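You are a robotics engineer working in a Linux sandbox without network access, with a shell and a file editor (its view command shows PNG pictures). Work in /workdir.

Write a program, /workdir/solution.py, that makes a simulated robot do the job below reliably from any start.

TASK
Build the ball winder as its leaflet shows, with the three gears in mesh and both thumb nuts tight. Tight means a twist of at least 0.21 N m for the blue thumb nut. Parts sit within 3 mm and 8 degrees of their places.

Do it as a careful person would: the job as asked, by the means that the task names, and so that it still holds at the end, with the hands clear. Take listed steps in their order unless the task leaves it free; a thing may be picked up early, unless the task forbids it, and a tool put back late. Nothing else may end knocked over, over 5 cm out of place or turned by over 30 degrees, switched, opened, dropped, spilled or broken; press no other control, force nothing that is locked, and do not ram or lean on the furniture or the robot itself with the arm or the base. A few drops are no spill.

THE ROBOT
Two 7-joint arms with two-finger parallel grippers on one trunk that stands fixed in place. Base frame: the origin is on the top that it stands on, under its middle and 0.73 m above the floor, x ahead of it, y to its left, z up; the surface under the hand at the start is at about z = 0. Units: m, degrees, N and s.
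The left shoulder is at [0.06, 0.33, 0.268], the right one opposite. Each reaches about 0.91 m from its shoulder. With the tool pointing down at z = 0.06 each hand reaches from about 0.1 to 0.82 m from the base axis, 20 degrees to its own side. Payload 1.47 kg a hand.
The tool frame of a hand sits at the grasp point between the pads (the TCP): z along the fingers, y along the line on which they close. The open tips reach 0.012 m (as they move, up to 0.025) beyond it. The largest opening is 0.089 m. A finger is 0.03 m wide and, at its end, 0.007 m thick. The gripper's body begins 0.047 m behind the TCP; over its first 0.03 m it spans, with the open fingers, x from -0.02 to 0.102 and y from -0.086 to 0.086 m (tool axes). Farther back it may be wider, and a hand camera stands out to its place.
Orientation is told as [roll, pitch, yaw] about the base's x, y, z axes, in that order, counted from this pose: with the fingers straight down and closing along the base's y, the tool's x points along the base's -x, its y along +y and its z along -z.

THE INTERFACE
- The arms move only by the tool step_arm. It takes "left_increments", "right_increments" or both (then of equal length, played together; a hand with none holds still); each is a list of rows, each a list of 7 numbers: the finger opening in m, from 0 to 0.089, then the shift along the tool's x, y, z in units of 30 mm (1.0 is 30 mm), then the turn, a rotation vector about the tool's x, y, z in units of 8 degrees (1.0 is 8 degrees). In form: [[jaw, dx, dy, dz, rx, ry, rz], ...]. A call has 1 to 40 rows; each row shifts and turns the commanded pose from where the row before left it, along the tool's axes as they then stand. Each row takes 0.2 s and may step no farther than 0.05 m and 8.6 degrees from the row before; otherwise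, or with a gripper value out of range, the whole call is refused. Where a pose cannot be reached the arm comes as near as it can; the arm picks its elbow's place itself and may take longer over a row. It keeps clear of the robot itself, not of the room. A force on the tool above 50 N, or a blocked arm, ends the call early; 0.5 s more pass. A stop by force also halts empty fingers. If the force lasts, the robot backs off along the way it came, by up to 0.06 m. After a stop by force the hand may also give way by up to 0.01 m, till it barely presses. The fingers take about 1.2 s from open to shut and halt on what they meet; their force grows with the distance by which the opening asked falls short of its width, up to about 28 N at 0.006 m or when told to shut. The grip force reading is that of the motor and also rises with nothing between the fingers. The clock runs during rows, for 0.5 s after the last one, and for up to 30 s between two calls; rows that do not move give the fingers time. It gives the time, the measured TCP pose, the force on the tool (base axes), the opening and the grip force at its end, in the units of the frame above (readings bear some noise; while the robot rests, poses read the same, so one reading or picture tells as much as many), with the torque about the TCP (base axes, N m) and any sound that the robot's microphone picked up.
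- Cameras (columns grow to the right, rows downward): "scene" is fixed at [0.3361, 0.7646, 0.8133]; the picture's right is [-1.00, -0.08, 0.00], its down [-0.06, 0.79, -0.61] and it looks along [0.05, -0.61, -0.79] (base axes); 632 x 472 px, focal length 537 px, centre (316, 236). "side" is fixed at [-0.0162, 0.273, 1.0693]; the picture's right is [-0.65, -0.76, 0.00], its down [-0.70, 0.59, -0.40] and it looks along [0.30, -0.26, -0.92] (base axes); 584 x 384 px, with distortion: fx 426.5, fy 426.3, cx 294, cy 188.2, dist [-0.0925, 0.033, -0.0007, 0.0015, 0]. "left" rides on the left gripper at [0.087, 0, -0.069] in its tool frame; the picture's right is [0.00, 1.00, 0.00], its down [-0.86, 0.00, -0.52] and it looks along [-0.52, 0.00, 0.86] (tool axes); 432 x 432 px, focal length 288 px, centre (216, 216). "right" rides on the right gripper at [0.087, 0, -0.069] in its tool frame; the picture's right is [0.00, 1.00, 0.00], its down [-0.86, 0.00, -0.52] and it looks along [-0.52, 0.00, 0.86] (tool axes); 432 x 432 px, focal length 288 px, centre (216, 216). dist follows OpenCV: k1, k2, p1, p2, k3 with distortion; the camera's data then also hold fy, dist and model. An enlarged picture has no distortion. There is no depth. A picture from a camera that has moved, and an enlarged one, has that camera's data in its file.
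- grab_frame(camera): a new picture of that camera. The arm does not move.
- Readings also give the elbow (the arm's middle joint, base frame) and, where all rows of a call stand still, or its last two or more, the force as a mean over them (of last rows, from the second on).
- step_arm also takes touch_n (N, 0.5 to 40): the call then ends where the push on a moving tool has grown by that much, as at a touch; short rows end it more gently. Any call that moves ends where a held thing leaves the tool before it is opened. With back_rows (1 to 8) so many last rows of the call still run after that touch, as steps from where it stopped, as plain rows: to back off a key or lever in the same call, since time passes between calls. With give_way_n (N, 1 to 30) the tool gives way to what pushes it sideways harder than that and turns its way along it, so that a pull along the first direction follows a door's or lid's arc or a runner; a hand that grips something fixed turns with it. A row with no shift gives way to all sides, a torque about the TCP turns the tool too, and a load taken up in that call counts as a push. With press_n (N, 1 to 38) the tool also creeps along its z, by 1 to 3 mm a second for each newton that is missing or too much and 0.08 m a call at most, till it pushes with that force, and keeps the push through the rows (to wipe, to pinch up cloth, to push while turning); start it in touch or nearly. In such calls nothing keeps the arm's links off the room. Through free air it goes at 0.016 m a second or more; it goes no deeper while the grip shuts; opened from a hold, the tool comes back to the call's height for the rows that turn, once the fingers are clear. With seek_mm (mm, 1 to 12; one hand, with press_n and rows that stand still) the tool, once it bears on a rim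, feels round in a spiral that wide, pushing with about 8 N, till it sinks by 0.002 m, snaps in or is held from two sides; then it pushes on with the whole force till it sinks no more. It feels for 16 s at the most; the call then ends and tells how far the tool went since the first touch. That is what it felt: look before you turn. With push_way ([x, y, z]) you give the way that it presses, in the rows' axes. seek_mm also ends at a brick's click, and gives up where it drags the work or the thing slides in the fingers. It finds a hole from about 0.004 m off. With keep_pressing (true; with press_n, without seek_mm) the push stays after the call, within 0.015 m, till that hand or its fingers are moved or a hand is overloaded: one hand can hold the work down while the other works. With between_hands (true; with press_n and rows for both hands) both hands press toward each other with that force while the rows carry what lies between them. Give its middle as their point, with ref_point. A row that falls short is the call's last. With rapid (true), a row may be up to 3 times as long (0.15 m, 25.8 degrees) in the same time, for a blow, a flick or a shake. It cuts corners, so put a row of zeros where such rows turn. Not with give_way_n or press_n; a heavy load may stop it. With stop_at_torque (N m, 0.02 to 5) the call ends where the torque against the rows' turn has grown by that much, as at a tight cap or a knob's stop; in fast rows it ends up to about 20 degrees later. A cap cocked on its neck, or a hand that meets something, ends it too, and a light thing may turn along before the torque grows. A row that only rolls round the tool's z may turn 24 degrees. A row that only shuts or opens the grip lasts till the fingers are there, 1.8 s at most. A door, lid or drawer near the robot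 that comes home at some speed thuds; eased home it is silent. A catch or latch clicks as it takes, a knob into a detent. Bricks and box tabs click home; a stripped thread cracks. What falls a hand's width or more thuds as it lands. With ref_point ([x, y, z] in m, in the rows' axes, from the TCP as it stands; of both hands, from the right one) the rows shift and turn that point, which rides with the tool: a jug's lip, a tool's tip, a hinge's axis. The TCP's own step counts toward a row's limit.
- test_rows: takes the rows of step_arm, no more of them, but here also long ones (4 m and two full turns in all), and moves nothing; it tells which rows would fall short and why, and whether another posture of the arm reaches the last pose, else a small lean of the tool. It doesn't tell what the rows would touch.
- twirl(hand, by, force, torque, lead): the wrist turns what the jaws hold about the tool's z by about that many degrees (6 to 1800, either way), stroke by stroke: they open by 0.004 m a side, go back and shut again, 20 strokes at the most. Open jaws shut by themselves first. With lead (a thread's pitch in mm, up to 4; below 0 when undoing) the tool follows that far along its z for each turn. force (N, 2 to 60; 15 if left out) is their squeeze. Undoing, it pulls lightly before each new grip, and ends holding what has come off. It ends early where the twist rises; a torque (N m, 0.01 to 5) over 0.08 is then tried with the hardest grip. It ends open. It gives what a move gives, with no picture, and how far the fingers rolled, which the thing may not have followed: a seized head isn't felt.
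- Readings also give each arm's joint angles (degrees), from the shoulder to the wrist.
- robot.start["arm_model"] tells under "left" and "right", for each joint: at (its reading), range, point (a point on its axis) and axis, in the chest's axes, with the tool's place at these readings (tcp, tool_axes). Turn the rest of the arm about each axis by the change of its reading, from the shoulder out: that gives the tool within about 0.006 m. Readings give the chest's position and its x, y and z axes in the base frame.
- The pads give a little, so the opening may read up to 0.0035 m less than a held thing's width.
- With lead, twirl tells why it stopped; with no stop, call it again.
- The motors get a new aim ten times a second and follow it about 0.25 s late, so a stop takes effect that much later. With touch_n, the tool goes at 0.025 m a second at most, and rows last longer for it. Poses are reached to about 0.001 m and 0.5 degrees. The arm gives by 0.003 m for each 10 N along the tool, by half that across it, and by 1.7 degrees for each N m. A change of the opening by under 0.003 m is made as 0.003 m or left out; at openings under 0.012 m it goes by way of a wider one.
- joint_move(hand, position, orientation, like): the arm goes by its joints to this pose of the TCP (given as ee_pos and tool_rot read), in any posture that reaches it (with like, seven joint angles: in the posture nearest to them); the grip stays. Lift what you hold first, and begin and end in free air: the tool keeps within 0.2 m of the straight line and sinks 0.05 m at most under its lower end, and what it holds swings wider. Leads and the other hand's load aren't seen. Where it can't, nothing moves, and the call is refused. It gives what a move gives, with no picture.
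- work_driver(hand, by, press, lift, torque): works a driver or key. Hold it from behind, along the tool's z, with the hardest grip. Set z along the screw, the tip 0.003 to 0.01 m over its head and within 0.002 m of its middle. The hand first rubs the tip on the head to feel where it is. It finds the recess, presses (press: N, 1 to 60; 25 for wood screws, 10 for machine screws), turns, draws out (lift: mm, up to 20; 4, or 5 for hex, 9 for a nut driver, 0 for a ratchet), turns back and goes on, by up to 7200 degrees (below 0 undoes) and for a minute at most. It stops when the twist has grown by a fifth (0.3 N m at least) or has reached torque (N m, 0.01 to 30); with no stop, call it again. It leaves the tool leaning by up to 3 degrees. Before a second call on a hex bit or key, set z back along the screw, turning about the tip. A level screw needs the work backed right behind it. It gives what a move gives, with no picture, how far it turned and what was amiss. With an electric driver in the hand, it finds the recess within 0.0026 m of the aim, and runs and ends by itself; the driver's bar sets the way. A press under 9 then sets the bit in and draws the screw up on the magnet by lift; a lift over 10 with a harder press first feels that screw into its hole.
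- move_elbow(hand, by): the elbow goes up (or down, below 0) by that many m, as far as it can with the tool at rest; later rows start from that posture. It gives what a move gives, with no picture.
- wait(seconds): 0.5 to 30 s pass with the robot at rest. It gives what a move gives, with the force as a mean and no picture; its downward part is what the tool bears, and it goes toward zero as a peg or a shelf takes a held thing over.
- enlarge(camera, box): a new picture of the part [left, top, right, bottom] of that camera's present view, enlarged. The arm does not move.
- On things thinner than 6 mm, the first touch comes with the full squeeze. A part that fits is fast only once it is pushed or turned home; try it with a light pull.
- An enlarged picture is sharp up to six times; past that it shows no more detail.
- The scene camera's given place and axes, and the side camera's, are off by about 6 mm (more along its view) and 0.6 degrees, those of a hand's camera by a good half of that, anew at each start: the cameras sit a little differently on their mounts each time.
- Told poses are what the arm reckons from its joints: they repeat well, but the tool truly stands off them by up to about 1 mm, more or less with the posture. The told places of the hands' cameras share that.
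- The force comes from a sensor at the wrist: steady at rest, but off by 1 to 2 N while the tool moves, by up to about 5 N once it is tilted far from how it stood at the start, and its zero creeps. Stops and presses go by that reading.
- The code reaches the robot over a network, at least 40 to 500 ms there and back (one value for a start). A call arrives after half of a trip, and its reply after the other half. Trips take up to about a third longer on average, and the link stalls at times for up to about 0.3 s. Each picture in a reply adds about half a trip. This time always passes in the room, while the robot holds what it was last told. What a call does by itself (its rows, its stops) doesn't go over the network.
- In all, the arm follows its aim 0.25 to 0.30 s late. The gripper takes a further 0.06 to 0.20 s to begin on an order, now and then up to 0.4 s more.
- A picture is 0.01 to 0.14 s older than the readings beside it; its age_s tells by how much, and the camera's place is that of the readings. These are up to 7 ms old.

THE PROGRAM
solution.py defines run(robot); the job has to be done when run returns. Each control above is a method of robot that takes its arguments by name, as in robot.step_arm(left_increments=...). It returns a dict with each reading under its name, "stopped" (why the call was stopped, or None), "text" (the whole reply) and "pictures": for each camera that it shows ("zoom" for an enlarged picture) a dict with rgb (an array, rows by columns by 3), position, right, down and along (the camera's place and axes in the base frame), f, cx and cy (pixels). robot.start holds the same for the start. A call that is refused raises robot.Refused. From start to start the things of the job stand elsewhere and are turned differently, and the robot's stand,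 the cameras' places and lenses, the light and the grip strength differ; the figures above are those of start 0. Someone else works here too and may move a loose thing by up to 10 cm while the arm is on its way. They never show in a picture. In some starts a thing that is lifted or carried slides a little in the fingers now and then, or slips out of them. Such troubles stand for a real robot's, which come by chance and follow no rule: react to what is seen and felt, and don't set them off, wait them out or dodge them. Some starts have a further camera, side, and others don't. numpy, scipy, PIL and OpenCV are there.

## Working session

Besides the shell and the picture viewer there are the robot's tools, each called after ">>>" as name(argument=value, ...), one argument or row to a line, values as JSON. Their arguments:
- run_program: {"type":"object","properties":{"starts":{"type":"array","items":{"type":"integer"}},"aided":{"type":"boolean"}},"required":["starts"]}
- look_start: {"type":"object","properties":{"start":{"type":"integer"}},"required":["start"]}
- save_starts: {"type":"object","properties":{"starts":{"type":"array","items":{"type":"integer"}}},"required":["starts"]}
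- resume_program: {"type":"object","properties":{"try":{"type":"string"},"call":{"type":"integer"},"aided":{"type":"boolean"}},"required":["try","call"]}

Start 0 reads:
t: 0.0
left_ee_pos: [0.4222, 0.1894, 0.306]
left_tool_rot: [0.0, -0.1, 0.0]
left_contact_force: [0.0, 0.0, 0.0]
left_moment: [0.0, 0.0, 0.0]
left_opening: 0.0887
left_grip_force: 0.0
left_joint angles: [79.1, -28.1, -46.7, 121.3, -20.5, 79.4, -140.1]
left_elbow: [0.077, 0.442, 0.5431]
right_ee_pos: [0.383, -0.0816, 0.3126]
right_tool_rot: [0.0, 0.1, -0.1]
right_contact_force: [0.0, 0.0, 0.0]
right_moment: [0.0, 0.0, 0.0]
right_opening: 0.0887
right_grip_force: 0.2
right_joint angles: [44.1, -14.0, -5.8, 117.6, -1.4, 76.4, -141.1]
right_elbow: [0.0489, -0.3481, 0.5649]
chest position: [0.0001, -0.0001, 0.2679]
chest axes: [[1.0, -0.0002, 0.0], [0.0002, 1.0, 0.0], [0.0, 0.0, 1.0]]
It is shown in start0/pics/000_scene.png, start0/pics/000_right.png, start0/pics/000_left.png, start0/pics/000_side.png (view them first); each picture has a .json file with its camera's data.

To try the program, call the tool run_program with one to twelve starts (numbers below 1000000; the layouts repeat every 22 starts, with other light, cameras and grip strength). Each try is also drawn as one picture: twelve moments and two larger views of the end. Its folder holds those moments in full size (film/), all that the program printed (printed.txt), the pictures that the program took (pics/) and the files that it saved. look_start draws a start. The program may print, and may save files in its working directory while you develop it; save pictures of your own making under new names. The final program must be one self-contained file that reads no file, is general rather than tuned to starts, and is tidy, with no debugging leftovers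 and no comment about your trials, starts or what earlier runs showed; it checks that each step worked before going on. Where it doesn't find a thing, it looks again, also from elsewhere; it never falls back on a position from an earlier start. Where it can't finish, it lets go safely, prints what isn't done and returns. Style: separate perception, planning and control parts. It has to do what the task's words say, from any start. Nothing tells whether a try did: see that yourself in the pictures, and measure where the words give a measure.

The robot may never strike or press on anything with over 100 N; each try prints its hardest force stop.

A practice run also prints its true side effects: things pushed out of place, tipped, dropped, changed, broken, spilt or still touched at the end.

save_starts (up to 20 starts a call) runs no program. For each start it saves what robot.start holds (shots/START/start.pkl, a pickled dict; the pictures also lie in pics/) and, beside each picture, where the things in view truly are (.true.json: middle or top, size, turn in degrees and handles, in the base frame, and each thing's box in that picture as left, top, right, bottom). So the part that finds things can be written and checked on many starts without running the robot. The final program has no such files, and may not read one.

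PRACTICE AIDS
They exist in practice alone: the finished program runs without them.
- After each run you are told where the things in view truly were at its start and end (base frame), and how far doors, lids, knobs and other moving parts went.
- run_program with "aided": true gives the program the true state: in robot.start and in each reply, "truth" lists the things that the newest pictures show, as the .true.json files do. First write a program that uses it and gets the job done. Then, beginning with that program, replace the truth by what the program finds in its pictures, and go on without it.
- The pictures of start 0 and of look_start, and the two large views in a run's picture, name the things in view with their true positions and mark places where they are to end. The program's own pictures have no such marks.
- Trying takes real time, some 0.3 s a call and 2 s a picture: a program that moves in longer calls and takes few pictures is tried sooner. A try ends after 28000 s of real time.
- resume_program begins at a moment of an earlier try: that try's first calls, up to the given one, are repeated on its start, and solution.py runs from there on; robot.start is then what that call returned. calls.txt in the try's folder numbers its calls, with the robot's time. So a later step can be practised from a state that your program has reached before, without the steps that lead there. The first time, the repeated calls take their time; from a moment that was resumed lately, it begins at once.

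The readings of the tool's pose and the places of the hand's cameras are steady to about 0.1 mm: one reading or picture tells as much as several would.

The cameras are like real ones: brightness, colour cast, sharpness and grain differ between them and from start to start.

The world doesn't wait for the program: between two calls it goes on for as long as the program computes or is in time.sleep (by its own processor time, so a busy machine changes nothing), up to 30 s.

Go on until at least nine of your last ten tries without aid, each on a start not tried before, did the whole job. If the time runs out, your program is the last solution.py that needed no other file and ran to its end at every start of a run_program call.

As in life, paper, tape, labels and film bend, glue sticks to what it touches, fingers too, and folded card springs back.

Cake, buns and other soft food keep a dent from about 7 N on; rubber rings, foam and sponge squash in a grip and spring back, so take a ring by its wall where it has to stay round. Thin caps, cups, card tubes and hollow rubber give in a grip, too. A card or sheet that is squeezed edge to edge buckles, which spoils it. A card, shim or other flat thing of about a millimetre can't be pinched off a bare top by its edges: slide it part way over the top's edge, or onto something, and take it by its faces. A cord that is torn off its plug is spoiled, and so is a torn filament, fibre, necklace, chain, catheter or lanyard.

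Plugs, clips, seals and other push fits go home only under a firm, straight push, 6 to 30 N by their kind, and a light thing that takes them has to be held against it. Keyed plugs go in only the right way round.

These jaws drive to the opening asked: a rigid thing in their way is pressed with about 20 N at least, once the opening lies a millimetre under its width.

```bash
cd /workdir; ls -laR . | head -50; for f in start0/pics/*.json; do echo $f; cat $f; echo; done; nproc; free -g; python3 -c "import numpy, scipy, cv2, PIL; print(numpy.__version__, scipy.__version__, cv2.__version__, PIL.__version__)"; python3 --version; pip list 2>/dev/null
```

```text
.:
total 16
drwxr-xr-x  4 agent agent 4096 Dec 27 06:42 .
drwxr-xr-x 22 root  root  4096 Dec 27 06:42 ..
drwxr-xr-x  2 agent agent 4096 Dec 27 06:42 pics
drwxr-xr-x  3 agent agent 4096 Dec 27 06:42 start0

./pics:
total 8
drwxr-xr-x 2 agent agent 4096 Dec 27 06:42 .
drwxr-xr-x 4 agent agent 4096 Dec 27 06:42 ..

./start0:
total 12
drwxr-xr-x 3 agent agent 4096 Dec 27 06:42 .
drwxr-xr-x 4 agent agent 4096 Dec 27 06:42 ..
drwxr-xr-x 2 agent agent 4096 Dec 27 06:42 pics

./start0/pics:
total 1240
drwxr-xr-x 2 agent agent   4096 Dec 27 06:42 .
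drwxr-xr-x 3 agent agent   4096 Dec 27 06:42 ..
-rw-r--r-- 1 agent agent    194 Jan  1  1970 000_left.json
-rw-r--r-- 1 agent agent 257756 Jan  1  1970 000_left.png
-rw-r--r-- 1 agent agent    193 Jan  1  1970 000_right.json
-rw-r--r-- 1 agent agent 249767 Jan  1  1970 000_right.png
-rw-r--r-- 1 agent agent    199 Jan  1  1970 000_scene.json
-rw-r--r-- 1 agent agent 411813 Jan  1  1970 000_scene.png
-rw-r--r-- 1 agent agent    276 Jan  1  1970 000_side.json
-rw-r--r-- 1 agent agent 322062 Jan  1  1970 000_side.png
start0/pics/000_left.json
{"position": [0.3351, 0.1896, 0.3755], "right": [-0.0009, 1.0, -0.0017], "down": [0.855, 0.0017, 0.5187], "along": [0.5187, -0.001, -0.855], "f": 287.9, "cx": 216.0, "cy": 216.0, "age_s": 0.043}
start0/pics/000_right.json
{"position": [0.296, -0.0809, 0.382], "right": [0.0004, 1.0, -0.001], "down": [0.8564, 0.0001, 0.5162], "along": [0.5162, -0.0011, -0.8564], "f": 287.9, "cx": 216.0, "cy": 216.0, "age_s": 0.03}
start0/pics/000_scene.json
{"position": [0.3361, 0.7646, 0.8133], "right": [-0.9969, -0.0784, 0.0], "down": [-0.0623, 0.7919, -0.6074], "along": [0.0476, -0.6056, -0.7944], "f": 537.1, "cx": 316.0, "cy": 236.0, "age_s": 0.068}
start0/pics/000_side.json
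{"position": [-0.0162, 0.273, 1.0693], "right": [-0.6463, -0.7631, 0.0], "down": [-0.6996, 0.5925, -0.3993], "along": [0.3047, -0.258, -0.9168], "f": 426.5, "cx": 294.0, "cy": 188.2, "fy": 426.3, "dist": [-0.0925, 0.033, -0.0007, 0.0015, 0], "model": "radial", "age_s": 0.096}
2
               total        used        free      shared  buff/cache   available
Mem:               3           0           3           0           0           3
Swap:              0           0           0
2.3.5 1.16.1 4.12.0 12.3.0
Python 3.13.15
```

View /workdir/start0/pics/000_scene.png

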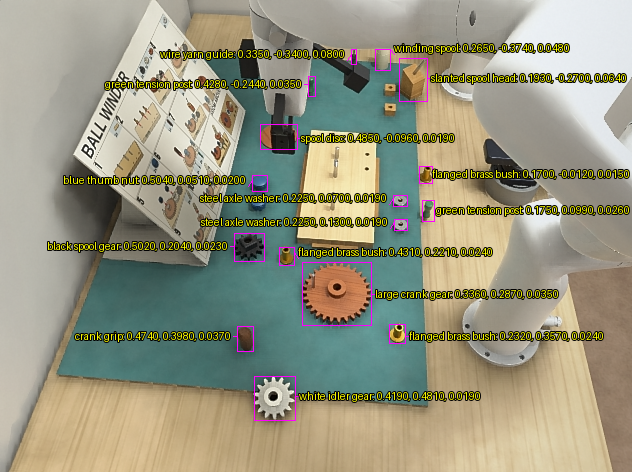

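View /workdir/start0/pics/000_right.png

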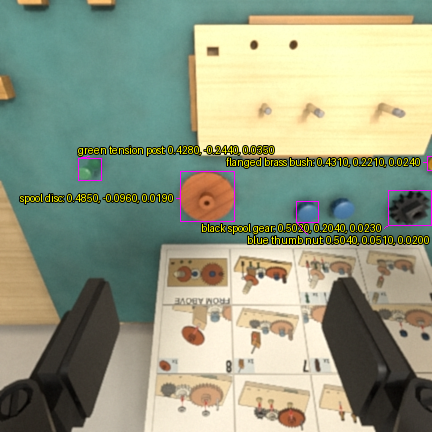

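View /workdir/start0/pics/000_left.png

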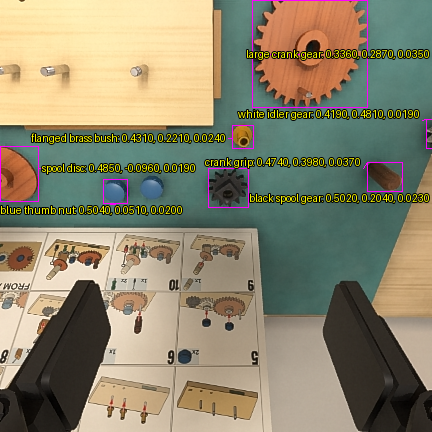

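View /workdir/start0/pics/000_side.png

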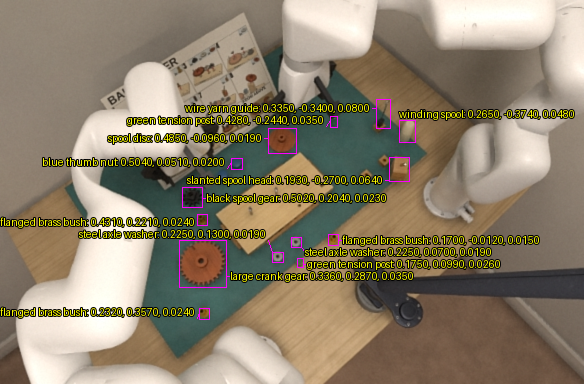

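>>> save_starts(
  starts=[0,1,2,3,4,5,6,7,8,9,10,11,12,13,14,15,16,17,18,19],
)

```text
shots/0: start.pkl, pics/000_scene.true.json, pics/000_right.true.json, pics/000_left.true.json, pics/000_side.true.json
shots/1: start.pkl, pics/000_scene.true.json, pics/000_right.true.json, pics/000_left.true.json, pics/000_side.true.json
shots/2: start.pkl, pics/000_scene.true.json, pics/000_right.true.json, pics/000_left.true.json, pics/000_side.true.json
shots/3: start.pkl, pics/000_scene.true.json, pics/000_right.true.json, pics/000_left.true.json, pics/000_side.true.json
shots/4: start.pkl, pics/000_scene.true.json, pics/000_right.true.json, pics/000_left.true.json, pics/000_side.true.json
shots/5: start.pkl, pics/000_scene.true.json, pics/000_right.true.json, pics/000_left.true.json, pics/000_side.true.json
shots/6: start.pkl, pics/000_scene.true.json, pics/000_right.true.json, pics/000_left.true.json, pics/000_side.true.json
shots/7: start.pkl, pics/000_scene.true.json, pics/000_right.true.json, pics/000_left.true.json, pics/000_side.true.json
shots/8: start.pkl, pics/000_scene.true.json, pics/000_right.true.json, pics/000_left.true.json, pics/000_side.true.json
shots/9: start.pkl, pics/000_scene.true.json, pics/000_right.true.json, pics/000_left.true.json, pics/000_side.true.json
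shots/10: start.pkl, pics/000_scene.true.json, pics/000_right.true.json, pics/000_left.true.json, pics/000_side.true.json
shots/11: start.pkl, pics/000_scene.true.json, pics/000_right.true.json, pics/000_left.true.json, pics/000_side.true.json
shots/12: start.pkl, pics/000_scene.true.json, pics/000_right.true.json, pics/000_left.true.json, pics/000_side.true.json
shots/13: start.pkl, pics/000_scene.true.json, pics/000_right.true.json, pics/000_left.true.json, pics/000_side.true.json
shots/14: start.pkl, pics/000_scene.true.json, pics/000_right.true.json, pics/000_left.true.json, pics/000_side.true.json
shots/15: start.pkl, pics/000_scene.true.json, pics/000_right.true.json, pics/000_left.true.json, pics/000_side.true.json
shots/16: start.pkl, pics/000_scene.true.json, pics/000_right.true.json, pics/000_left.true.json, pics/000_side.true.json
shots/17: start.pkl, pics/000_scene.true.json, pics/000_right.true.json, pics/000_left.true.json, pics/000_side.true.json
shots/18: start.pkl, pics/000_scene.true.json, pics/000_right.true.json, pics/000_left.true.json, pics/000_side.true.json
shots/19: start.pkl, pics/000_scene.true.json, pics/000_right.true.json, pics/000_left.true.json, pics/000_side.true.json
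```

```bash
cd /workdir; ls -R shots/0; for f in shots/0/pics/*.true.json; do echo $f; cat $f; echo; done; python3 -c "
import pickle
s=pickle.load(open('shots/0/start.pkl','rb'))
for k,v in s.items():
    if k=='pictures':
        for c,p in v.items():
            print(c,{a:(b if a!='rgb' else b.shape) for a,b in p.items()})
    else: print(k,repr(v))
"
```

```text
shots/0:
pics
start.pkl

shots/0/pics:
000_left.json
000_left.png
000_left.true.json
000_right.json
000_right.png
000_right.true.json
000_scene.json
000_scene.png
000_scene.true.json
000_side.json
000_side.png
000_side.true.json
shots/0/pics/000_left.true.json
{"time_s": 0.0, "things": [{"name": "flanged brass bush", "centre": [0.232, 0.357, 0.024], "size": [0.026, 0.025, 0.03], "yaw": -105.0, "tilt": 0, "foot_top_z": [0.009, 0.039]}, {"name": "flanged brass bush", "centre": [0.431, 0.221, 0.024], "size": [0.026, 0.025, 0.03], "yaw": -127.0, "tilt": 0, "foot_top_z": [0.009, 0.039], "box": [232, 125, 253, 148]}, {"name": "flanged brass bush", "centre": [0.17, -0.012, 0.015], "size": [0.026, 0.025, 0.03], "yaw": -179.0, "tilt": 0, "foot_top_z": [0.0, 0.03]}, {"name": "large crank gear", "centre": [0.336, 0.287, 0.035], "size": [0.119, 0.119, 0.052], "yaw": 174.0, "tilt": 0, "foot_top_z": [0.009, 0.061], "box": [252, 0, 367, 107]}, {"name": "white idler gear", "centre": [0.419, 0.481, 0.019], "size": [0.062, 0.063, 0.025], "yaw": -95.0, "tilt": 14, "foot_top_z": [-0.001, 0.039], "box": [426, 119, 432, 148]}, {"name": "black spool gear", "centre": [0.502, 0.204, 0.023], "size": [0.055, 0.055, 0.028], "yaw": 38.0, "tilt": 0, "foot_top_z": [0.009, 0.037], "box": [208, 168, 248, 207]}, {"name": "steel axle washer", "centre": [0.225, 0.13, 0.019], "size": [0.026, 0.025, 0.003], "yaw": -90.0, "tilt": 0, "foot_top_z":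 [0.017, 0.02]}, {"name": "steel axle washer", "centre": [0.225, 0.07, 0.019], "size": [0.026, 0.025, 0.003], "yaw": -90.0, "tilt": 0, "foot_top_z": [0.017, 0.02]}, {"name": "crank grip", "centre": [0.474, 0.398, 0.037], "size": [0.022, 0.022, 0.055], "yaw": -114.0, "tilt": 0, "foot_top_z": [0.009, 0.064], "box": [367, 162, 402, 191]}, {"name": "slanted spool head", "centre": [0.193, -0.27, 0.064], "size": [0.046, 0.038, 0.109], "yaw": 132.0, "tilt": 0, "foot_top_z": [0.009, 0.118]}, {"name": "spool disc", "centre": [0.485, -0.096, 0.019], "size": [0.08, 0.08, 0.02], "yaw": 123.0, "tilt": 0, "foot_top_z": [0.009, 0.029], "box": [0, 146, 38, 201]}, {"name": "winding spool", "centre": [0.265, -0.374, 0.048], "size": [0.032, 0.032, 0.077], "yaw": 123.0, "tilt": 0, "foot_top_z": [0.009, 0.086]}, {"name": "wire yarn guide", "centre": [0.335, -0.34, 0.08], "size": [0.019, 0.012, 0.138], "yaw": -90.0, "tilt": 0, "foot_top_z": [0.011, 0.149]}, {"name": "green tension post", "centre": [0.175, 0.099, 0.026], "size": [0.016, 0.016, 0.051], "yaw": 56.0, "tilt": 0, "foot_top_z": [0.0, 0.051]}, {"name": "green tension post", "centre": [0.428, -0.244, 0.035], "size": [0.016, 0.016, 0.051], "yaw": 66.0, "tilt": 0, "foot_top_z": [0.009, 0.06]}, {"name": "blue thumb nut", "centre": [0.504, 0.051, 0.02], "size": [0.03, 0.029, 0.021], "yaw": 95.0, "tilt": 0, "foot_top_z": [0.009, 0.03], "box": [103, 179, 127, 203]}]}
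shots/0/pics/000_right.true.json
{"time_s": 0.0, "things": [{"name": "flanged brass bush", "centre": [0.232, 0.357, 0.024], "size": [0.026, 0.025, 0.03], "yaw": -105.0, "tilt": 0, "foot_top_z": [0.009, 0.039]}, {"name": "flanged brass bush", "centre": [0.431, 0.221, 0.024], "size": [0.026, 0.025, 0.03], "yaw": -127.0, "tilt": 0, "foot_top_z": [0.009, 0.039], "box": [427, 156, 432, 170]}, {"name": "flanged brass bush", "centre": [0.17, -0.012, 0.015], "size": [0.026, 0.025, 0.03], "yaw": -179.0, "tilt": 0, "foot_top_z": [0.0, 0.03]}, {"name": "large crank gear", "centre": [0.336, 0.287, 0.035], "size": [0.119, 0.119, 0.052], "yaw": 174.0, "tilt": 0, "foot_top_z": [0.009, 0.061]}, {"name": "white idler gear", "centre": [0.419, 0.481, 0.019], "size": [0.062, 0.063, 0.025], "yaw": -95.0, "tilt": 14, "foot_top_z": [-0.001, 0.039]}, {"name": "black spool gear", "centre": [0.502, 0.204, 0.023], "size": [0.055, 0.055, 0.028], "yaw": 38.0, "tilt": 0, "foot_top_z": [0.009, 0.037], "box": [388, 190, 431, 225]}, {"name": "steel axle washer", "centre": [0.225, 0.13, 0.019], "size": [0.026, 0.025, 0.003], "yaw": -90.0, "tilt": 0, "foot_top_z": [0.017, 0.02]}, {"name": "steel axle washer", "centre": [0.225, 0.07, 0.019], "size": [0.026, 0.025, 0.003], "yaw": -90.0, "tilt": 0, "foot_top_z": [0.017, 0.02]}, {"name": "crank grip", "centre": [0.474, 0.398, 0.037], "size": [0.022, 0.022, 0.055], "yaw": -114.0, "tilt": 0, "foot_top_z": [0.009, 0.064]}, {"name": "slanted spool head", "centre": [0.193, -0.27, 0.064], "size": [0.046, 0.038, 0.109], "yaw": 132.0, "tilt": 0, "foot_top_z": [0.009, 0.118]}, {"name": "spool disc", "centre": [0.485, -0.096, 0.019], "size": [0.08, 0.08, 0.02], "yaw": 123.0, "tilt": 0, "foot_top_z": [0.009, 0.029], "box": [180, 171, 234, 221]}, {"name": "winding spool",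 "centre": [0.265, -0.374, 0.048], "size": [0.032, 0.032, 0.077], "yaw": 123.0, "tilt": 0, "foot_top_z": [0.009, 0.086]}, {"name": "wire yarn guide", "centre": [0.335, -0.34, 0.08], "size": [0.019, 0.012, 0.138], "yaw": -90.0, "tilt": 0, "foot_top_z": [0.011, 0.149]}, {"name": "green tension post", "centre": [0.175, 0.099, 0.026], "size": [0.016, 0.016, 0.051], "yaw": 56.0, "tilt": 0, "foot_top_z": [0.0, 0.051]}, {"name": "green tension post", "centre": [0.428, -0.244, 0.035], "size": [0.016, 0.016, 0.051], "yaw": 66.0, "tilt": 0, "foot_top_z": [0.009, 0.06], "box": [78, 158, 101, 180]}, {"name": "blue thumb nut", "centre": [0.504, 0.051, 0.02], "size": [0.03, 0.029, 0.021], "yaw": 95.0, "tilt": 0, "foot_top_z": [0.009, 0.03], "box": [296, 201, 318, 222]}]}
shots/0/pics/000_scene.true.json
{"time_s": 0.0, "things": [{"name": "flanged brass bush", "centre": [0.232, 0.357, 0.024], "size": [0.026, 0.025, 0.03], "yaw": -105.0, "tilt": 0, "foot_top_z": [0.009, 0.039], "box": [389, 324, 405, 343]}, {"name": "flanged brass bush", "centre": [0.431, 0.221, 0.024], "size": [0.026, 0.025, 0.03], "yaw": -127.0, "tilt": 0, "foot_top_z": [0.009, 0.039], "box": [279, 247, 294, 265]}, {"name": "flanged brass bush", "centre": [0.17, -0.012, 0.015], "size": [0.026, 0.025, 0.03], "yaw": -179.0, "tilt": 0, "foot_top_z": [0.0, 0.03], "box": [419, 166, 432, 183]}, {"name": "large crank gear", "centre": [0.336, 0.287, 0.035], "size": [0.119, 0.119, 0.052], "yaw": 174.0, "tilt": 0, "foot_top_z": [0.009, 0.061], "box": [302, 262, 371, 325]}, {"name": "white idler gear", "centre": [0.419, 0.481, 0.019], "size": [0.062, 0.063, 0.025], "yaw": -95.0, "tilt": 14, "foot_top_z": [-0.001, 0.039], "box": [254, 376, 295, 420]}, {"name": "black spool gear", "centre": [0.502, 0.204, 0.023], "size": [0.055,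 0.055, 0.028], "yaw": 38.0, "tilt": 0, "foot_top_z": [0.009, 0.037], "box": [234, 233, 264, 261]}, {"name": "steel axle washer", "centre": [0.225, 0.13, 0.019], "size": [0.026, 0.025, 0.003], "yaw": -90.0, "tilt": 0, "foot_top_z": [0.017, 0.02], "box": [394, 219, 407, 230]}, {"name": "steel axle washer", "centre": [0.225, 0.07, 0.019], "size": [0.026, 0.025, 0.003], "yaw": -90.0, "tilt": 0, "foot_top_z": [0.017, 0.02], "box": [393, 195, 407, 206]}, {"name": "crank grip", "centre": [0.474, 0.398, 0.037], "size": [0.022, 0.022, 0.055], "yaw": -114.0, "tilt": 0, "foot_top_z": [0.009, 0.064], "box": [237, 326, 253, 351]}, {"name": "slanted spool head", "centre": [0.193, -0.27, 0.064], "size": [0.046, 0.038, 0.109], "yaw": 132.0, "tilt": 0, "foot_top_z": [0.009, 0.118], "box": [399, 58, 427, 101]}, {"name": "spool disc", "centre": [0.485, -0.096, 0.019], "size": [0.08, 0.08, 0.02], "yaw": 123.0, "tilt": 0, "foot_top_z": [0.009, 0.029], "box": [260, 124, 297, 149]}, {"name": "winding spool", "centre": [0.265, -0.374, 0.048], "size": [0.032, 0.032, 0.077], "yaw": 123.0, "tilt": 0, "foot_top_z": [0.009, 0.086], "box": [375, 49, 390, 70]}, {"name": "wire yarn guide", "centre": [0.335, -0.34, 0.08], "size": [0.019, 0.012, 0.138], "yaw": -90.0, "tilt": 0, "foot_top_z": [0.011, 0.149], "box": [351, 49, 356, 64]}, {"name": "green tension post", "centre": [0.175, 0.099, 0.026], "size": [0.016, 0.016, 0.051], "yaw": 56.0, "tilt": 0, "foot_top_z": [0.0, 0.051], "box": [422, 200, 434, 221]}, {"name": "green tension post", "centre": [0.428, -0.244, 0.035], "size": [0.016, 0.016, 0.051], "yaw": 66.0, "tilt": 0, "foot_top_z": [0.009, 0.06], "box": [308, 76, 315, 96]}, {"name": "blue thumb nut", "centre": [0.504, 0.051, 0.02], "size": [0.03, 0.029, 0.021], "yaw": 95.0, "tilt": 0, "foot_top_z":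 [0.009, 0.03], "box": [252, 175, 267, 191]}]}
shots/0/pics/000_side.true.json
{"time_s": 0.0, "things": [{"name": "flanged brass bush", "centre": [0.232, 0.357, 0.024], "size": [0.026, 0.025, 0.03], "yaw": -105.0, "tilt": 0, "foot_top_z": [0.009, 0.039], "box": [199, 308, 209, 319]}, {"name": "flanged brass bush", "centre": [0.431, 0.221, 0.024], "size": [0.026, 0.025, 0.03], "yaw": -127.0, "tilt": 0, "foot_top_z": [0.009, 0.039], "box": [197, 214, 207, 225]}, {"name": "flanged brass bush", "centre": [0.17, -0.012, 0.015], "size": [0.026, 0.025, 0.03], "yaw": -179.0, "tilt": 0, "foot_top_z": [0.0, 0.03], "box": [328, 234, 338, 245]}, {"name": "large crank gear", "centre": [0.336, 0.287, 0.035], "size": [0.119, 0.119, 0.052], "yaw": 174.0, "tilt": 0, "foot_top_z": [0.009, 0.061], "box": [179, 240, 226, 287]}, {"name": "white idler gear", "centre": [0.419, 0.481, 0.019], "size": [0.062, 0.063, 0.025], "yaw": -95.0, "tilt": 14, "foot_top_z": [-0.001, 0.039]}, {"name": "black spool gear", "centre": [0.502, 0.204, 0.023], "size": [0.055, 0.055, 0.028], "yaw": 38.0, "tilt": 0, "foot_top_z": [0.009, 0.037], "box": [182, 187, 202, 207]}, {"name": "steel axle washer", "centre": [0.225, 0.13, 0.019], "size": [0.026, 0.025, 0.003], "yaw": -90.0, "tilt": 0, "foot_top_z": [0.017, 0.02], "box": [272, 252, 283, 262]}, {"name": "steel axle washer", "centre": [0.225, 0.07, 0.019], "size": [0.026, 0.025, 0.003], "yaw": -90.0, "tilt": 0, "foot_top_z": [0.017, 0.02], "box": [291, 237, 301, 247]}, {"name": "crank grip", "centre": [0.474, 0.398, 0.037], "size": [0.022, 0.022, 0.055], "yaw": -114.0, "tilt": 0, "foot_top_z": [0.009, 0.064]}, {"name": "slanted spool head", "centre": [0.193, -0.27, 0.064], "size": [0.046, 0.038, 0.109], "yaw": 132.0, "tilt": 0, "foot_top_z": [0.009, 0.118], "box":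 [389, 157, 409, 181]}, {"name": "spool disc", "centre": [0.485, -0.096, 0.019], "size": [0.08, 0.08, 0.02], "yaw": 123.0, "tilt": 0, "foot_top_z": [0.009, 0.029], "box": [268, 128, 296, 153]}, {"name": "winding spool", "centre": [0.265, -0.374, 0.048], "size": [0.032, 0.032, 0.077], "yaw": 123.0, "tilt": 0, "foot_top_z": [0.009, 0.086], "box": [399, 120, 415, 142]}, {"name": "wire yarn guide", "centre": [0.335, -0.34, 0.08], "size": [0.019, 0.012, 0.138], "yaw": -90.0, "tilt": 0, "foot_top_z": [0.011, 0.149], "box": [376, 99, 390, 128]}, {"name": "green tension post", "centre": [0.175, 0.099, 0.026], "size": [0.016, 0.016, 0.051], "yaw": 56.0, "tilt": 0, "foot_top_z": [0.0, 0.051], "box": [297, 258, 303, 267]}, {"name": "green tension post", "centre": [0.428, -0.244, 0.035], "size": [0.016, 0.016, 0.051], "yaw": 66.0, "tilt": 0, "foot_top_z": [0.009, 0.06], "box": [330, 116, 337, 127]}, {"name": "blue thumb nut", "centre": [0.504, 0.051, 0.02], "size": [0.03, 0.029, 0.021], "yaw": 95.0, "tilt": 0, "foot_top_z": [0.009, 0.03], "box": [231, 158, 242, 169]}]}
stopped None
text 't: 0.0\nleft_ee_pos: [0.4222, 0.1894, 0.306]\nleft_tool_rot: [0.0, -0.1, 0.0]\nleft_contact_force: [0.0, 0.0, 0.0]\nleft_moment: [0.0, 0.0, 0.0]\nleft_opening: 0.0887\nleft_grip_force: 0.0\nleft_joint angles: [79.1, -28.1, -46.7, 121.3, -20.5, 79.4, -140.1]\nleft_elbow: [0.077, 0.442, 0.5431]\nright_ee_pos: [0.383, -0.0816, 0.3126]\nright_tool_rot: [0.0, 0.1, -0.1]\nright_contact_force: [0.0, 0.0, 0.0]\nright_moment: [0.0, 0.0, 0.0]\nright_opening: 0.0887\nright_grip_force: 0.2\nright_joint angles: [44.1, -14.0, -5.8, 117.6, -1.4, 76.4, -141.1]\nright_elbow: [0.0489, -0.3481, 0.5649]\nchest position: [0.0001, -0.0001, 0.2679]\nchest axes: [[1.0, -0.0002, 0.0], [0.0002, 1.0, 0.0], [0.0, 0.0, 1.0]]'
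t 0.0
left_ee_pos [0.4222, 0.1894, 0.306]
left_tool_rot [0.0, -0.1, 0.0]
left_contact_force [0.0, 0.0, 0.0]
left_moment [0.0, 0.0, 0.0]
left_opening 0.0887
left_grip_force 0.0
left_joint angles [79.1, -28.1, -46.7, 121.3, -20.5, 79.4, -140.1]
left_elbow [0.077, 0.442, 0.5431]
right_ee_pos [0.383, -0.0816, 0.3126]
right_tool_rot [0.0, 0.1, -0.1]
right_contact_force [0.0, 0.0, 0.0]
right_moment [0.0, 0.0, 0.0]
right_opening 0.0887
right_grip_force 0.2
right_joint angles [44.1, -14.0, -5.8, 117.6, -1.4, 76.4, -141.1]
right_elbow [0.0489, -0.3481, 0.5649]
chest position [0.0001, -0.0001, 0.2679]
chest axes [[1.0, -0.0002, 0.0], [0.0002, 1.0, 0.0], [0.0, 0.0, 1.0]]
scene {'position': array([0.3361, 0.7646, 0.8133]), 'right': array([-0.9969, -0.0784,  0.    ]), 'down': array([-0.0623,  0.7919, -0.6074]), 'along': array([ 0.0476, -0.6056, -0.7944]), 'f': 537.1, 'cx': 316.0, 'cy': 236.0, 'age_s': 0.068, 'rgb': (472, 632, 3)}
right {'position': array([ 0.296 , -0.0809,  0.382 ]), 'right': array([ 4.e-04,  1.e+00, -1.e-03]), 'down': array([8.564e-01, 1.000e-04, 5.162e-01]), 'along': array([ 0.5162, -0.0011, -0.8564]), 'f': 287.9, 'cx': 216.0, 'cy': 216.0, 'age_s': 0.03, 'rgb': (432, 432, 3)}
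left {'position': array([0.3351, 0.1896, 0.3755]), 'right': array([-9.0e-04,  1.0e+00, -1.7e-03]), 'down': array([0.855 , 0.0017, 0.5187]), 'along': array([ 0.5187, -0.001 , -0.855 ]), 'f': 287.9, 'cx': 216.0, 'cy': 216.0, 'age_s': 0.043, 'rgb': (432, 432, 3)}
side {'position': array([-0.0162,  0.273 ,  1.0693]), 'right': array([-0.6463, -0.7631,  0.    ]), 'down': array([-0.6996,  0.5925, -0.3993]), 'along': array([ 0.3047, -0.258 , -0.9168]), 'f': 426.5, 'cx': 294.0, 'cy': 188.2, 'fy': 426.3, 'dist': array([-0.0925,  0.033 , -0.0007,  0.0015,  0.    ]), 'model': 'radial', 'age_s': 0.096, 'rgb': (384, 584, 3)}
arm_model {'left': {'at': [79.07, -28.12, -46.7, 121.27, -20.46, 79.45, -140.14], 'range': [[-175.0, 175.0], [-116.0, 118.0], [-175.0, 175.0], [-3.0, 181.0], [-175.0, 175.0], [-95.0, 178.0], [-175.0, 175.0]], 'point': [[0.06, 0.33, 0.0], [0.06, 0.33, 0.0], [0.0338, 0.4656, 0.2584], [0.0774, 0.4417, 0.2754], [0.3634, 0.2382, 0.2847], [0.3634, 0.2382, 0.2847], [0.422, 0.1895, 0.1878]], 'axis': [[0.0, 0.0, -1.0], [0.9819, 0.1896, 0.0], [0.0893, -0.4628, -0.8819], [0.5517, 0.7602, -0.343], [-0.7552, 0.6299, 0.1814], [0.6407, 0.7678, 0.0008], [-0.0019, 0.0005, 1.0]], 'slides': [False, False, False, False, False, False, False], 'tcp': [0.4222, 0.1894, 0.038], 'tool_axes': [[-1.0, -0.0002, -0.0019], [-0.0002, 1.0, -0.0005], [0.0019, -0.0005, -1.0]]}, 'right': {'at': [44.06, -13.98, -5.77, 117.57, -1.38, 76.37, -141.14], 'range': [[-175.0, 175.0], [-116.0, 118.0], [-175.0, 175.0], [-3.0, 181.0], [-175.0, 175.0], [-95.0, 178.0], [-175.0, 175.0]], 'point': [[0.06, -0.33, 0.0], [0.06, -0.33, 0.0], [0.0091, -0.3792, 0.2844], [0.0492, -0.3478, 0.297], [0.3241, -0.1293, 0.2914], [0.3241, -0.1293, 0.2914], [0.3832, -0.0816, 0.1944]], 'axis': [[0.0, 0.0, 1.0], [-0.6954, 0.7186, 0.0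], [-0.1736, -0.168, 0.9704], [-0.6219, 0.7828, 0.0243], [0.7573, 0.6089, -0.2361], [-0.6265, 0.7794, 0.0009], [-0.0009, 0.0004, -1.0]], 'slides': [False, False, False, False, False, False, False], 'tcp': [0.3831, -0.0815, 0.0446], 'tool_axes': [[-1.0, 0.0012, 0.0009], [0.0012, 1.0, 0.0004], [-0.0009, 0.0004, -1.0]]}}
```

>>> save_starts(
  starts=[20,21,22,23,24,25,26,27,28,29,30,31,32,33,34,35,36,37,38,39],
)

```text
shots/20: start.pkl, pics/000_scene.true.json, pics/000_right.true.json, pics/000_left.true.json, pics/000_side.true.json
shots/21: start.pkl, pics/000_scene.true.json, pics/000_right.true.json, pics/000_left.true.json, pics/000_side.true.json
shots/22: start.pkl, pics/000_scene.true.json, pics/000_right.true.json, pics/000_left.true.json, pics/000_side.true.json
shots/23: start.pkl, pics/000_scene.true.json, pics/000_right.true.json, pics/000_left.true.json, pics/000_side.true.json
shots/24: start.pkl, pics/000_scene.true.json, pics/000_right.true.json, pics/000_left.true.json, pics/000_side.true.json
shots/25: start.pkl, pics/000_scene.true.json, pics/000_right.true.json, pics/000_left.true.json, pics/000_side.true.json
shots/26: start.pkl, pics/000_scene.true.json, pics/000_right.true.json, pics/000_left.true.json, pics/000_side.true.json
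shots/27: start.pkl, pics/000_scene.true.json, pics/000_right.true.json, pics/000_left.true.json, pics/000_side.true.json
shots/28: start.pkl, pics/000_scene.true.json, pics/000_right.true.json, pics/000_left.true.json, pics/000_side.true.json
shots/29: start.pkl, pics/000_scene.true.json, pics/000_right.true.json, pics/000_left.true.json, pics/000_side.true.json
shots/30: start.pkl, pics/000_scene.true.json, pics/000_right.true.json, pics/000_left.true.json, pics/000_side.true.json
shots/31: start.pkl, pics/000_scene.true.json, pics/000_right.true.json, pics/000_left.true.json, pics/000_side.true.json
shots/32: start.pkl, pics/000_scene.true.json, pics/000_right.true.json, pics/000_left.true.json, pics/000_side.true.json
shots/33: start.pkl, pics/000_scene.true.json, pics/000_right.true.json, pics/000_left.true.json, pics/000_side.true.json
shots/34: start.pkl, pics/000_scene.true.json, pics/000_right.true.json, pics/000_left.true.json, pics/000_side.true.json
shots/35: start.pkl, pics/000_scene.true.json, pics/000_right.true.json, pics/000_left.true.json, pics/000_side.true.json
shots/36: start.pkl, pics/000_scene.true.json, pics/000_right.true.json, pics/000_left.true.json, pics/000_side.true.json
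shots/37: start.pkl, pics/000_scene.true.json, pics/000_right.true.json, pics/000_left.true.json, pics/000_side.true.json
shots/38: start.pkl, pics/000_scene.true.json, pics/000_right.true.json, pics/000_left.true.json, pics/000_side.true.json
shots/39: start.pkl, pics/000_scene.true.json, pics/000_right.true.json, pics/000_left.true.json, pics/000_side.true.json
```

```bash
cd /workdir; mkdir -p dev v; cat > dev/mont.py <<'E'
import pickle, numpy as np, cv2, sys
def load(n): return pickle.load(open(f'/workdir/shots/{n}/start.pkl','rb'))
for k in range(0,24,6):
    ims=[]
    for n in range(k,k+6):
        s=load(n); im=s['pictures']['scene']['rgb'].copy()
        im=cv2.resize(im,(632,472))
        cv2.putText(im,str(n),(10,30),0,1,(255,0,0),2)
        ims.append(im)
    m=np.vstack([np.hstack(ims[:3]),np.hstack(ims[3:])])
    cv2.imwrite(f'/workdir/v/scene_{k}.png',m[...,::-1])
for n in range(40):
    s=load(n); print(n,{c:(p['rgb'].shape[:2],p['f'],np.round(p['position'],2).tolist(),'dist' in p) for c,p in s['pictures'].items()}, s['chest position'])
E
python3 dev/mont.py
```

```text
0 {'scene': ((472, 632), 537.1, [0.34, 0.76, 0.81], False), 'right': ((432, 432), 287.9, [0.3, -0.08, 0.38], False), 'left': ((432, 432), 287.9, [0.34, 0.19, 0.38], False), 'side': ((384, 584), 426.5, [-0.02, 0.27, 1.07], True)} [0.0001, -0.0001, 0.2679]
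1 {'scene': ((472, 632), 620.8, [0.09, 0.78, 0.75], False), 'right': ((432, 432), 287.9, [0.34, -0.33, 0.32], False), 'left': ((432, 432), 287.9, [0.37, 0.05, 0.32], False), 'side': ((384, 584), 477.3, [0.31, 1.59, 0.86], True)} [-0.0001, 0.0, 0.2681]
2 {'scene': ((472, 632), 648.4, [0.66, 0.92, 1.11], False), 'right': ((432, 432), 287.9, [0.28, -0.13, 0.4], False), 'left': ((432, 432), 287.9, [0.3, 0.25, 0.39], False), 'side': ((384, 584), 474.8, [-0.02, 0.88, 0.54], True)} [-0.0, 0.0, 0.268]
3 {'scene': ((472, 632), 591.9, [-0.04, -0.15, 1.09], False), 'right': ((432, 432), 287.9, [0.36, -0.14, 0.36], False), 'left': ((432, 432), 287.9, [0.33, 0.26, 0.34], False), 'side': ((384, 584), 395.9, [0.2, 0.86, 0.54], True)} [-0.0, -0.0001, 0.2679]
4 {'scene': ((472, 632), 490.8, [0.12, 0.76, 0.71], False), 'right': ((432, 432), 287.9, [0.32, -0.23, 0.39], False), 'left': ((432, 432), 287.9, [0.4, 0.11, 0.35], False), 'side': ((384, 584), 477.3, [0.64, 1.16, 0.55], True)} [-0.0001, 0.0002, 0.2681]
5 {'scene': ((472, 632), 554.7, [0.05, 1.0, 0.49], False), 'right': ((432, 432), 287.9, [0.3, 0.03, 0.41], False), 'left': ((432, 432), 287.9, [0.33, 0.39, 0.41], False), 'side': ((384, 584), 477.3, [0.53, 1.69, 0.74], True)} [-0.0, 0.0001, 0.2681]
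6 {'scene': ((472, 632), 648.4, [0.57, 0.77, 1.17], False), 'right': ((432, 432), 287.9, [0.33, -0.21, 0.34], False), 'left': ((432, 432), 287.9, [0.35, 0.15, 0.32], False), 'side': ((384, 584), 434.6, [0.09, 0.82, 0.49], True)} [-0.0001, 0.0, 0.2682]
7 {'scene': ((472, 632), 301.8, [-0.09, 0.0, 0.79], False), 'right': ((432, 432), 287.9, [0.33, -0.2, 0.32], False), 'left': ((432, 432), 287.9, [0.34, 0.17, 0.37], False), 'side': ((384, 584), 477.3, [0.62, 0.85, 0.58], True)} [0.0001, 0.0002, 0.268]
8 {'scene': ((472, 632), 281.5, [-0.09, 0.0, 0.79], False), 'right': ((432, 432), 287.9, [0.33, -0.2, 0.38], False), 'left': ((432, 432), 287.9, [0.32, 0.21, 0.34], False), 'side': ((384, 584), 477.3, [0.09, 1.24, 0.44], True)} [0.0, -0.0, 0.2681]
9 {'scene': ((472, 632), 648.4, [0.51, 1.07, 1.55], False), 'right': ((432, 432), 287.9, [0.3, -0.05, 0.39], False), 'left': ((432, 432), 287.9, [0.26, 0.3, 0.43], False), 'side': ((384, 584), 408.9, [0.05, 0.97, 0.48], True)} [0.0, -0.0, 0.268]
10 {'scene': ((472, 632), 449.4, [0.66, 0.51, 0.93], False), 'right': ((432, 432), 287.9, [0.32, -0.23, 0.34], False), 'left': ((432, 432), 287.9, [0.28, 0.14, 0.42], False), 'side': ((384, 584), 413.1, [0.04, 0.83, 0.59], True)} [0.0001, -0.0, 0.2681]
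11 {'scene': ((472, 632), 549.1, [0.01, 0.82, 0.72], False), 'right': ((432, 432), 287.9, [0.27, -0.16, 0.41], False), 'left': ((432, 432), 287.9, [0.34, 0.17, 0.33], False), 'side': ((384, 584), 464.4, [-0.0, -0.07, 1.13], True)} [-0.0001, 0.0, 0.2681]
12 {'scene': ((472, 632), 583.3, [0.32, 0.95, 1.12], False), 'right': ((432, 432), 287.9, [0.3, -0.03, 0.38], False), 'left': ((432, 432), 287.9, [0.32, 0.45, 0.42], False), 'side': ((384, 584), 477.3, [-0.08, 0.09, 1.08], True)} [0.0, -0.0, 0.2679]
13 {'scene': ((472, 632), 585.8, [0.13, 0.86, 0.79], False), 'right': ((432, 432), 287.9, [0.29, -0.12, 0.4], False), 'left': ((432, 432), 287.9, [0.32, 0.22, 0.39], False), 'side': ((384, 584), 477.3, [-0.02, 0.14, 1.15], True)} [-0.0001, 0.0, 0.2682]
14 {'scene': ((472, 632), 648.4, [0.55, 1.23, 1.34], False), 'right': ((432, 432), 287.9, [0.25, -0.19, 0.42], False), 'left': ((432, 432), 287.9, [0.28, 0.13, 0.38], False), 'side': ((384, 584), 464.6, [0.1, 0.91, 0.44], True)} [0.0, 0.0, 0.2679]
15 {'scene': ((472, 632), 557.9, [-0.1, -0.33, 0.95], False), 'right': ((432, 432), 287.9, [0.35, -0.15, 0.34], False), 'left': ((432, 432), 287.9, [0.35, 0.15, 0.32], False), 'side': ((384, 584), 415.2, [0.13, 0.96, 0.46], True)} [-0.0002, -0.0001, 0.2679]
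16 {'scene': ((472, 632), 243.8, [-0.09, -0.0, 0.79], False), 'right': ((432, 432), 287.9, [0.37, -0.39, 0.35], False), 'left': ((432, 432), 287.9, [0.37, 0.03, 0.3], False), 'side': ((384, 584), 477.3, [0.11, 1.26, 0.47], True)} [-0.0001, -0.0002, 0.2681]
17 {'scene': ((472, 632), 565.9, [0.35, 0.69, 0.8], False), 'right': ((432, 432), 287.9, [0.31, -0.23, 0.4], False), 'left': ((432, 432), 287.9, [0.29, 0.09, 0.37], False), 'side': ((384, 584), 477.3, [0.04, -0.09, 1.12], True)} [0.0001, -0.0002, 0.2678]
18 {'scene': ((472, 632), 524.9, [0.24, 0.83, 0.67], False), 'right': ((432, 432), 287.9, [0.32, -0.23, 0.36], False), 'left': ((432, 432), 287.9, [0.29, 0.1, 0.37], False), 'side': ((384, 584), 477.3, [-0.09, -0.14, 1.46], True)} [-0.0001, 0.0, 0.2678]
19 {'scene': ((472, 632), 301.7, [-0.09, 0.01, 0.79], False), 'right': ((432, 432), 287.9, [0.34, -0.19, 0.32], False), 'left': ((432, 432), 287.9, [0.33, 0.19, 0.38], False), 'side': ((384, 584), 477.3, [0.08, 1.26, 0.66], True)} [0.0, 0.0001, 0.2681]
20 {'scene': ((472, 632), 509.7, [0.42, 0.77, 0.87], False), 'right': ((432, 432), 287.9, [0.43, -0.1, 0.33], False), 'left': ((432, 432), 287.9, [0.3, 0.25, 0.42], False), 'side': ((384, 584), 477.3, [-0.11, 1.34, 0.39], True)} [-0.0001, 0.0, 0.268]
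21 {'scene': ((472, 632), 642.5, [0.45, 1.04, 1.01], False), 'right': ((432, 432), 287.9, [0.29, -0.26, 0.39], False), 'left': ((432, 432), 287.9, [0.3, 0.06, 0.35], False), 'side': ((384, 584), 477.3, [-0.05, 0.02, 1.47], True)} [0.0, 0.0001, 0.268]
22 {'scene': ((472, 632), 495.1, [0.18, 0.85, 0.69], False), 'right': ((432, 432), 287.9, [0.29, -0.11, 0.37], False), 'left': ((432, 432), 287.9, [0.27, 0.16, 0.39], False), 'side': ((384, 584), 477.3, [-0.19, 1.6, 0.74], True)} [-0.0001, 0.0001, 0.268]
23 {'scene': ((472, 632), 532.5, [0.16, 0.8, 0.73], False), 'right': ((432, 432), 287.9, [0.31, -0.24, 0.37], False), 'left': ((432, 432), 287.9, [0.36, 0.13, 0.34], False), 'side': ((384, 584), 462.9, [-0.07, 0.01, 1.1], True)} [-0.0002, 0.0002, 0.268]
24 {'scene': ((472, 632), 643.0, [0.65, 1.07, 0.95], False), 'right': ((432, 432), 287.9, [0.37, -0.08, 0.32], False), 'left': ((432, 432), 287.9, [0.29, 0.27, 0.37], False), 'side': ((384, 584), 477.3, [-0.06, 0.92, 0.33], True)} [-0.0001, -0.0, 0.2679]
25 {'scene': ((472, 632), 648.4, [-0.15, 0.53, 0.84], False), 'right': ((432, 432), 287.9, [0.37, -0.1, 0.34], False), 'left': ((432, 432), 287.9, [0.3, 0.25, 0.38], False), 'side': ((384, 584), 477.3, [0.02, -0.03, 1.12], True)} [0.0001, -0.0001, 0.268]
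26 {'scene': ((472, 632), 510.3, [0.12, 0.78, 0.68], False), 'right': ((432, 432), 287.9, [0.28, -0.28, 0.41], False), 'left': ((432, 432), 287.9, [0.29, 0.1, 0.4], False), 'side': ((384, 584), 477.3, [0.46, 1.58, 0.69], True)} [0.0002, 0.0, 0.2681]
27 {'scene': ((472, 632), 428.8, [0.38, 0.68, 0.92], False), 'right': ((432, 432), 287.9, [0.38, 0.03, 0.34], False), 'left': ((432, 432), 287.9, [0.32, 0.52, 0.37], False), 'side': ((384, 584), 377.7, [-0.08, -0.04, 1.05], True)} [-0.0, 0.0, 0.268]
28 {'scene': ((472, 632), 569.4, [0.28, 0.75, 0.7], False), 'right': ((432, 432), 287.9, [0.33, -0.2, 0.37], False), 'left': ((432, 432), 287.9, [0.35, 0.17, 0.36], False), 'side': ((384, 584), 477.3, [-0.12, 1.15, 0.38], True)} [0.0002, 0.0001, 0.2681]
29 {'scene': ((472, 632), 551.8, [0.52, 0.78, 0.75], False), 'right': ((432, 432), 287.9, [0.33, -0.19, 0.35], False), 'left': ((432, 432), 287.9, [0.29, 0.11, 0.41], False), 'side': ((384, 584), 477.3, [-0.09, 1.19, 0.61], True)} [-0.0001, 0.0, 0.2678]
30 {'scene': ((472, 632), 537.9, [0.67, 0.5, 0.91], False), 'right': ((432, 432), 287.9, [0.34, -0.17, 0.36], False), 'left': ((432, 432), 287.9, [0.28, 0.14, 0.39], False), 'side': ((384, 584), 428.6, [0.09, 0.89, 0.36], True)} [-0.0002, 0.0001, 0.268]
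31 {'scene': ((472, 632), 648.4, [0.57, 1.18, 1.45], False), 'right': ((432, 432), 287.9, [0.3, -0.06, 0.35], False), 'left': ((432, 432), 287.9, [0.35, 0.38, 0.36], False), 'side': ((384, 584), 477.3, [-0.08, 1.23, 0.72], True)} [-0.0001, 0.0001, 0.2679]
32 {'scene': ((472, 632), 632.0, [0.11, 0.91, 0.41], False), 'right': ((432, 432), 287.9, [0.3, -0.26, 0.36], False), 'left': ((432, 432), 287.9, [0.35, 0.14, 0.36], False), 'side': ((384, 584), 477.3, [-0.03, 1.63, 0.57], True)} [0.0001, 0.0, 0.2679]
33 {'scene': ((472, 632), 613.4, [0.19, 0.78, 0.82], False), 'right': ((432, 432), 287.9, [0.27, -0.17, 0.42], False), 'left': ((432, 432), 287.9, [0.33, 0.2, 0.35], False), 'side': ((384, 584), 477.3, [-0.07, -0.1, 1.1], True)} [0.0001, 0.0001, 0.2679]
34 {'scene': ((472, 632), 493.8, [0.3, 0.86, 0.69], False), 'right': ((432, 432), 287.9, [0.38, 0.01, 0.42], False), 'left': ((432, 432), 287.9, [0.35, 0.46, 0.34], False), 'side': ((384, 584), 391.3, [-0.09, -0.01, 1.07], True)} [0.0, -0.0, 0.2681]
35 {'scene': ((472, 632), 439.2, [0.25, 0.76, 0.91], False), 'right': ((432, 432), 287.9, [0.29, -0.12, 0.39], False), 'left': ((432, 432), 287.9, [0.35, 0.14, 0.36], False), 'side': ((384, 584), 477.3, [-0.08, 1.26, 0.71], True)} [0.0001, -0.0, 0.268]
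36 {'scene': ((472, 632), 513.6, [0.32, 0.81, 0.7], False), 'right': ((432, 432), 287.9, [0.27, -0.15, 0.4], False), 'left': ((432, 432), 287.9, [0.29, 0.11, 0.39], False), 'side': ((384, 584), 477.3, [-0.1, -0.31, 1.43], True)} [0.0002, 0.0, 0.2679]
37 {'scene': ((472, 632), 421.1, [0.59, 0.7, 0.83], False), 'right': ((432, 432), 287.9, [0.35, -0.22, 0.33], False), 'left': ((432, 432), 287.9, [0.29, 0.12, 0.42], False), 'side': ((384, 584), 398.6, [0.05, 0.92, 0.52], True)} [-0.0001, 0.0001, 0.2679]
38 {'scene': ((472, 632), 540.7, [0.08, 0.81, 0.67], False), 'right': ((432, 432), 287.9, [0.26, -0.31, 0.41], False), 'left': ((432, 432), 287.9, [0.37, 0.08, 0.33], False), 'side': ((384, 584), 477.3, [-0.26, 1.57, 0.61], True)} [0.0001, -0.0, 0.2682]
39 {'scene': ((472, 632), 621.1, [0.07, 0.01, 1.13], False), 'right': ((432, 432), 287.9, [0.34, -0.27, 0.33], False), 'left': ((432, 432), 287.9, [0.28, 0.12, 0.4], False), 'side': ((384, 584), 443.8, [0.14, 0.88, 0.39], True)} [-0.0, -0.0001, 0.2681]
```

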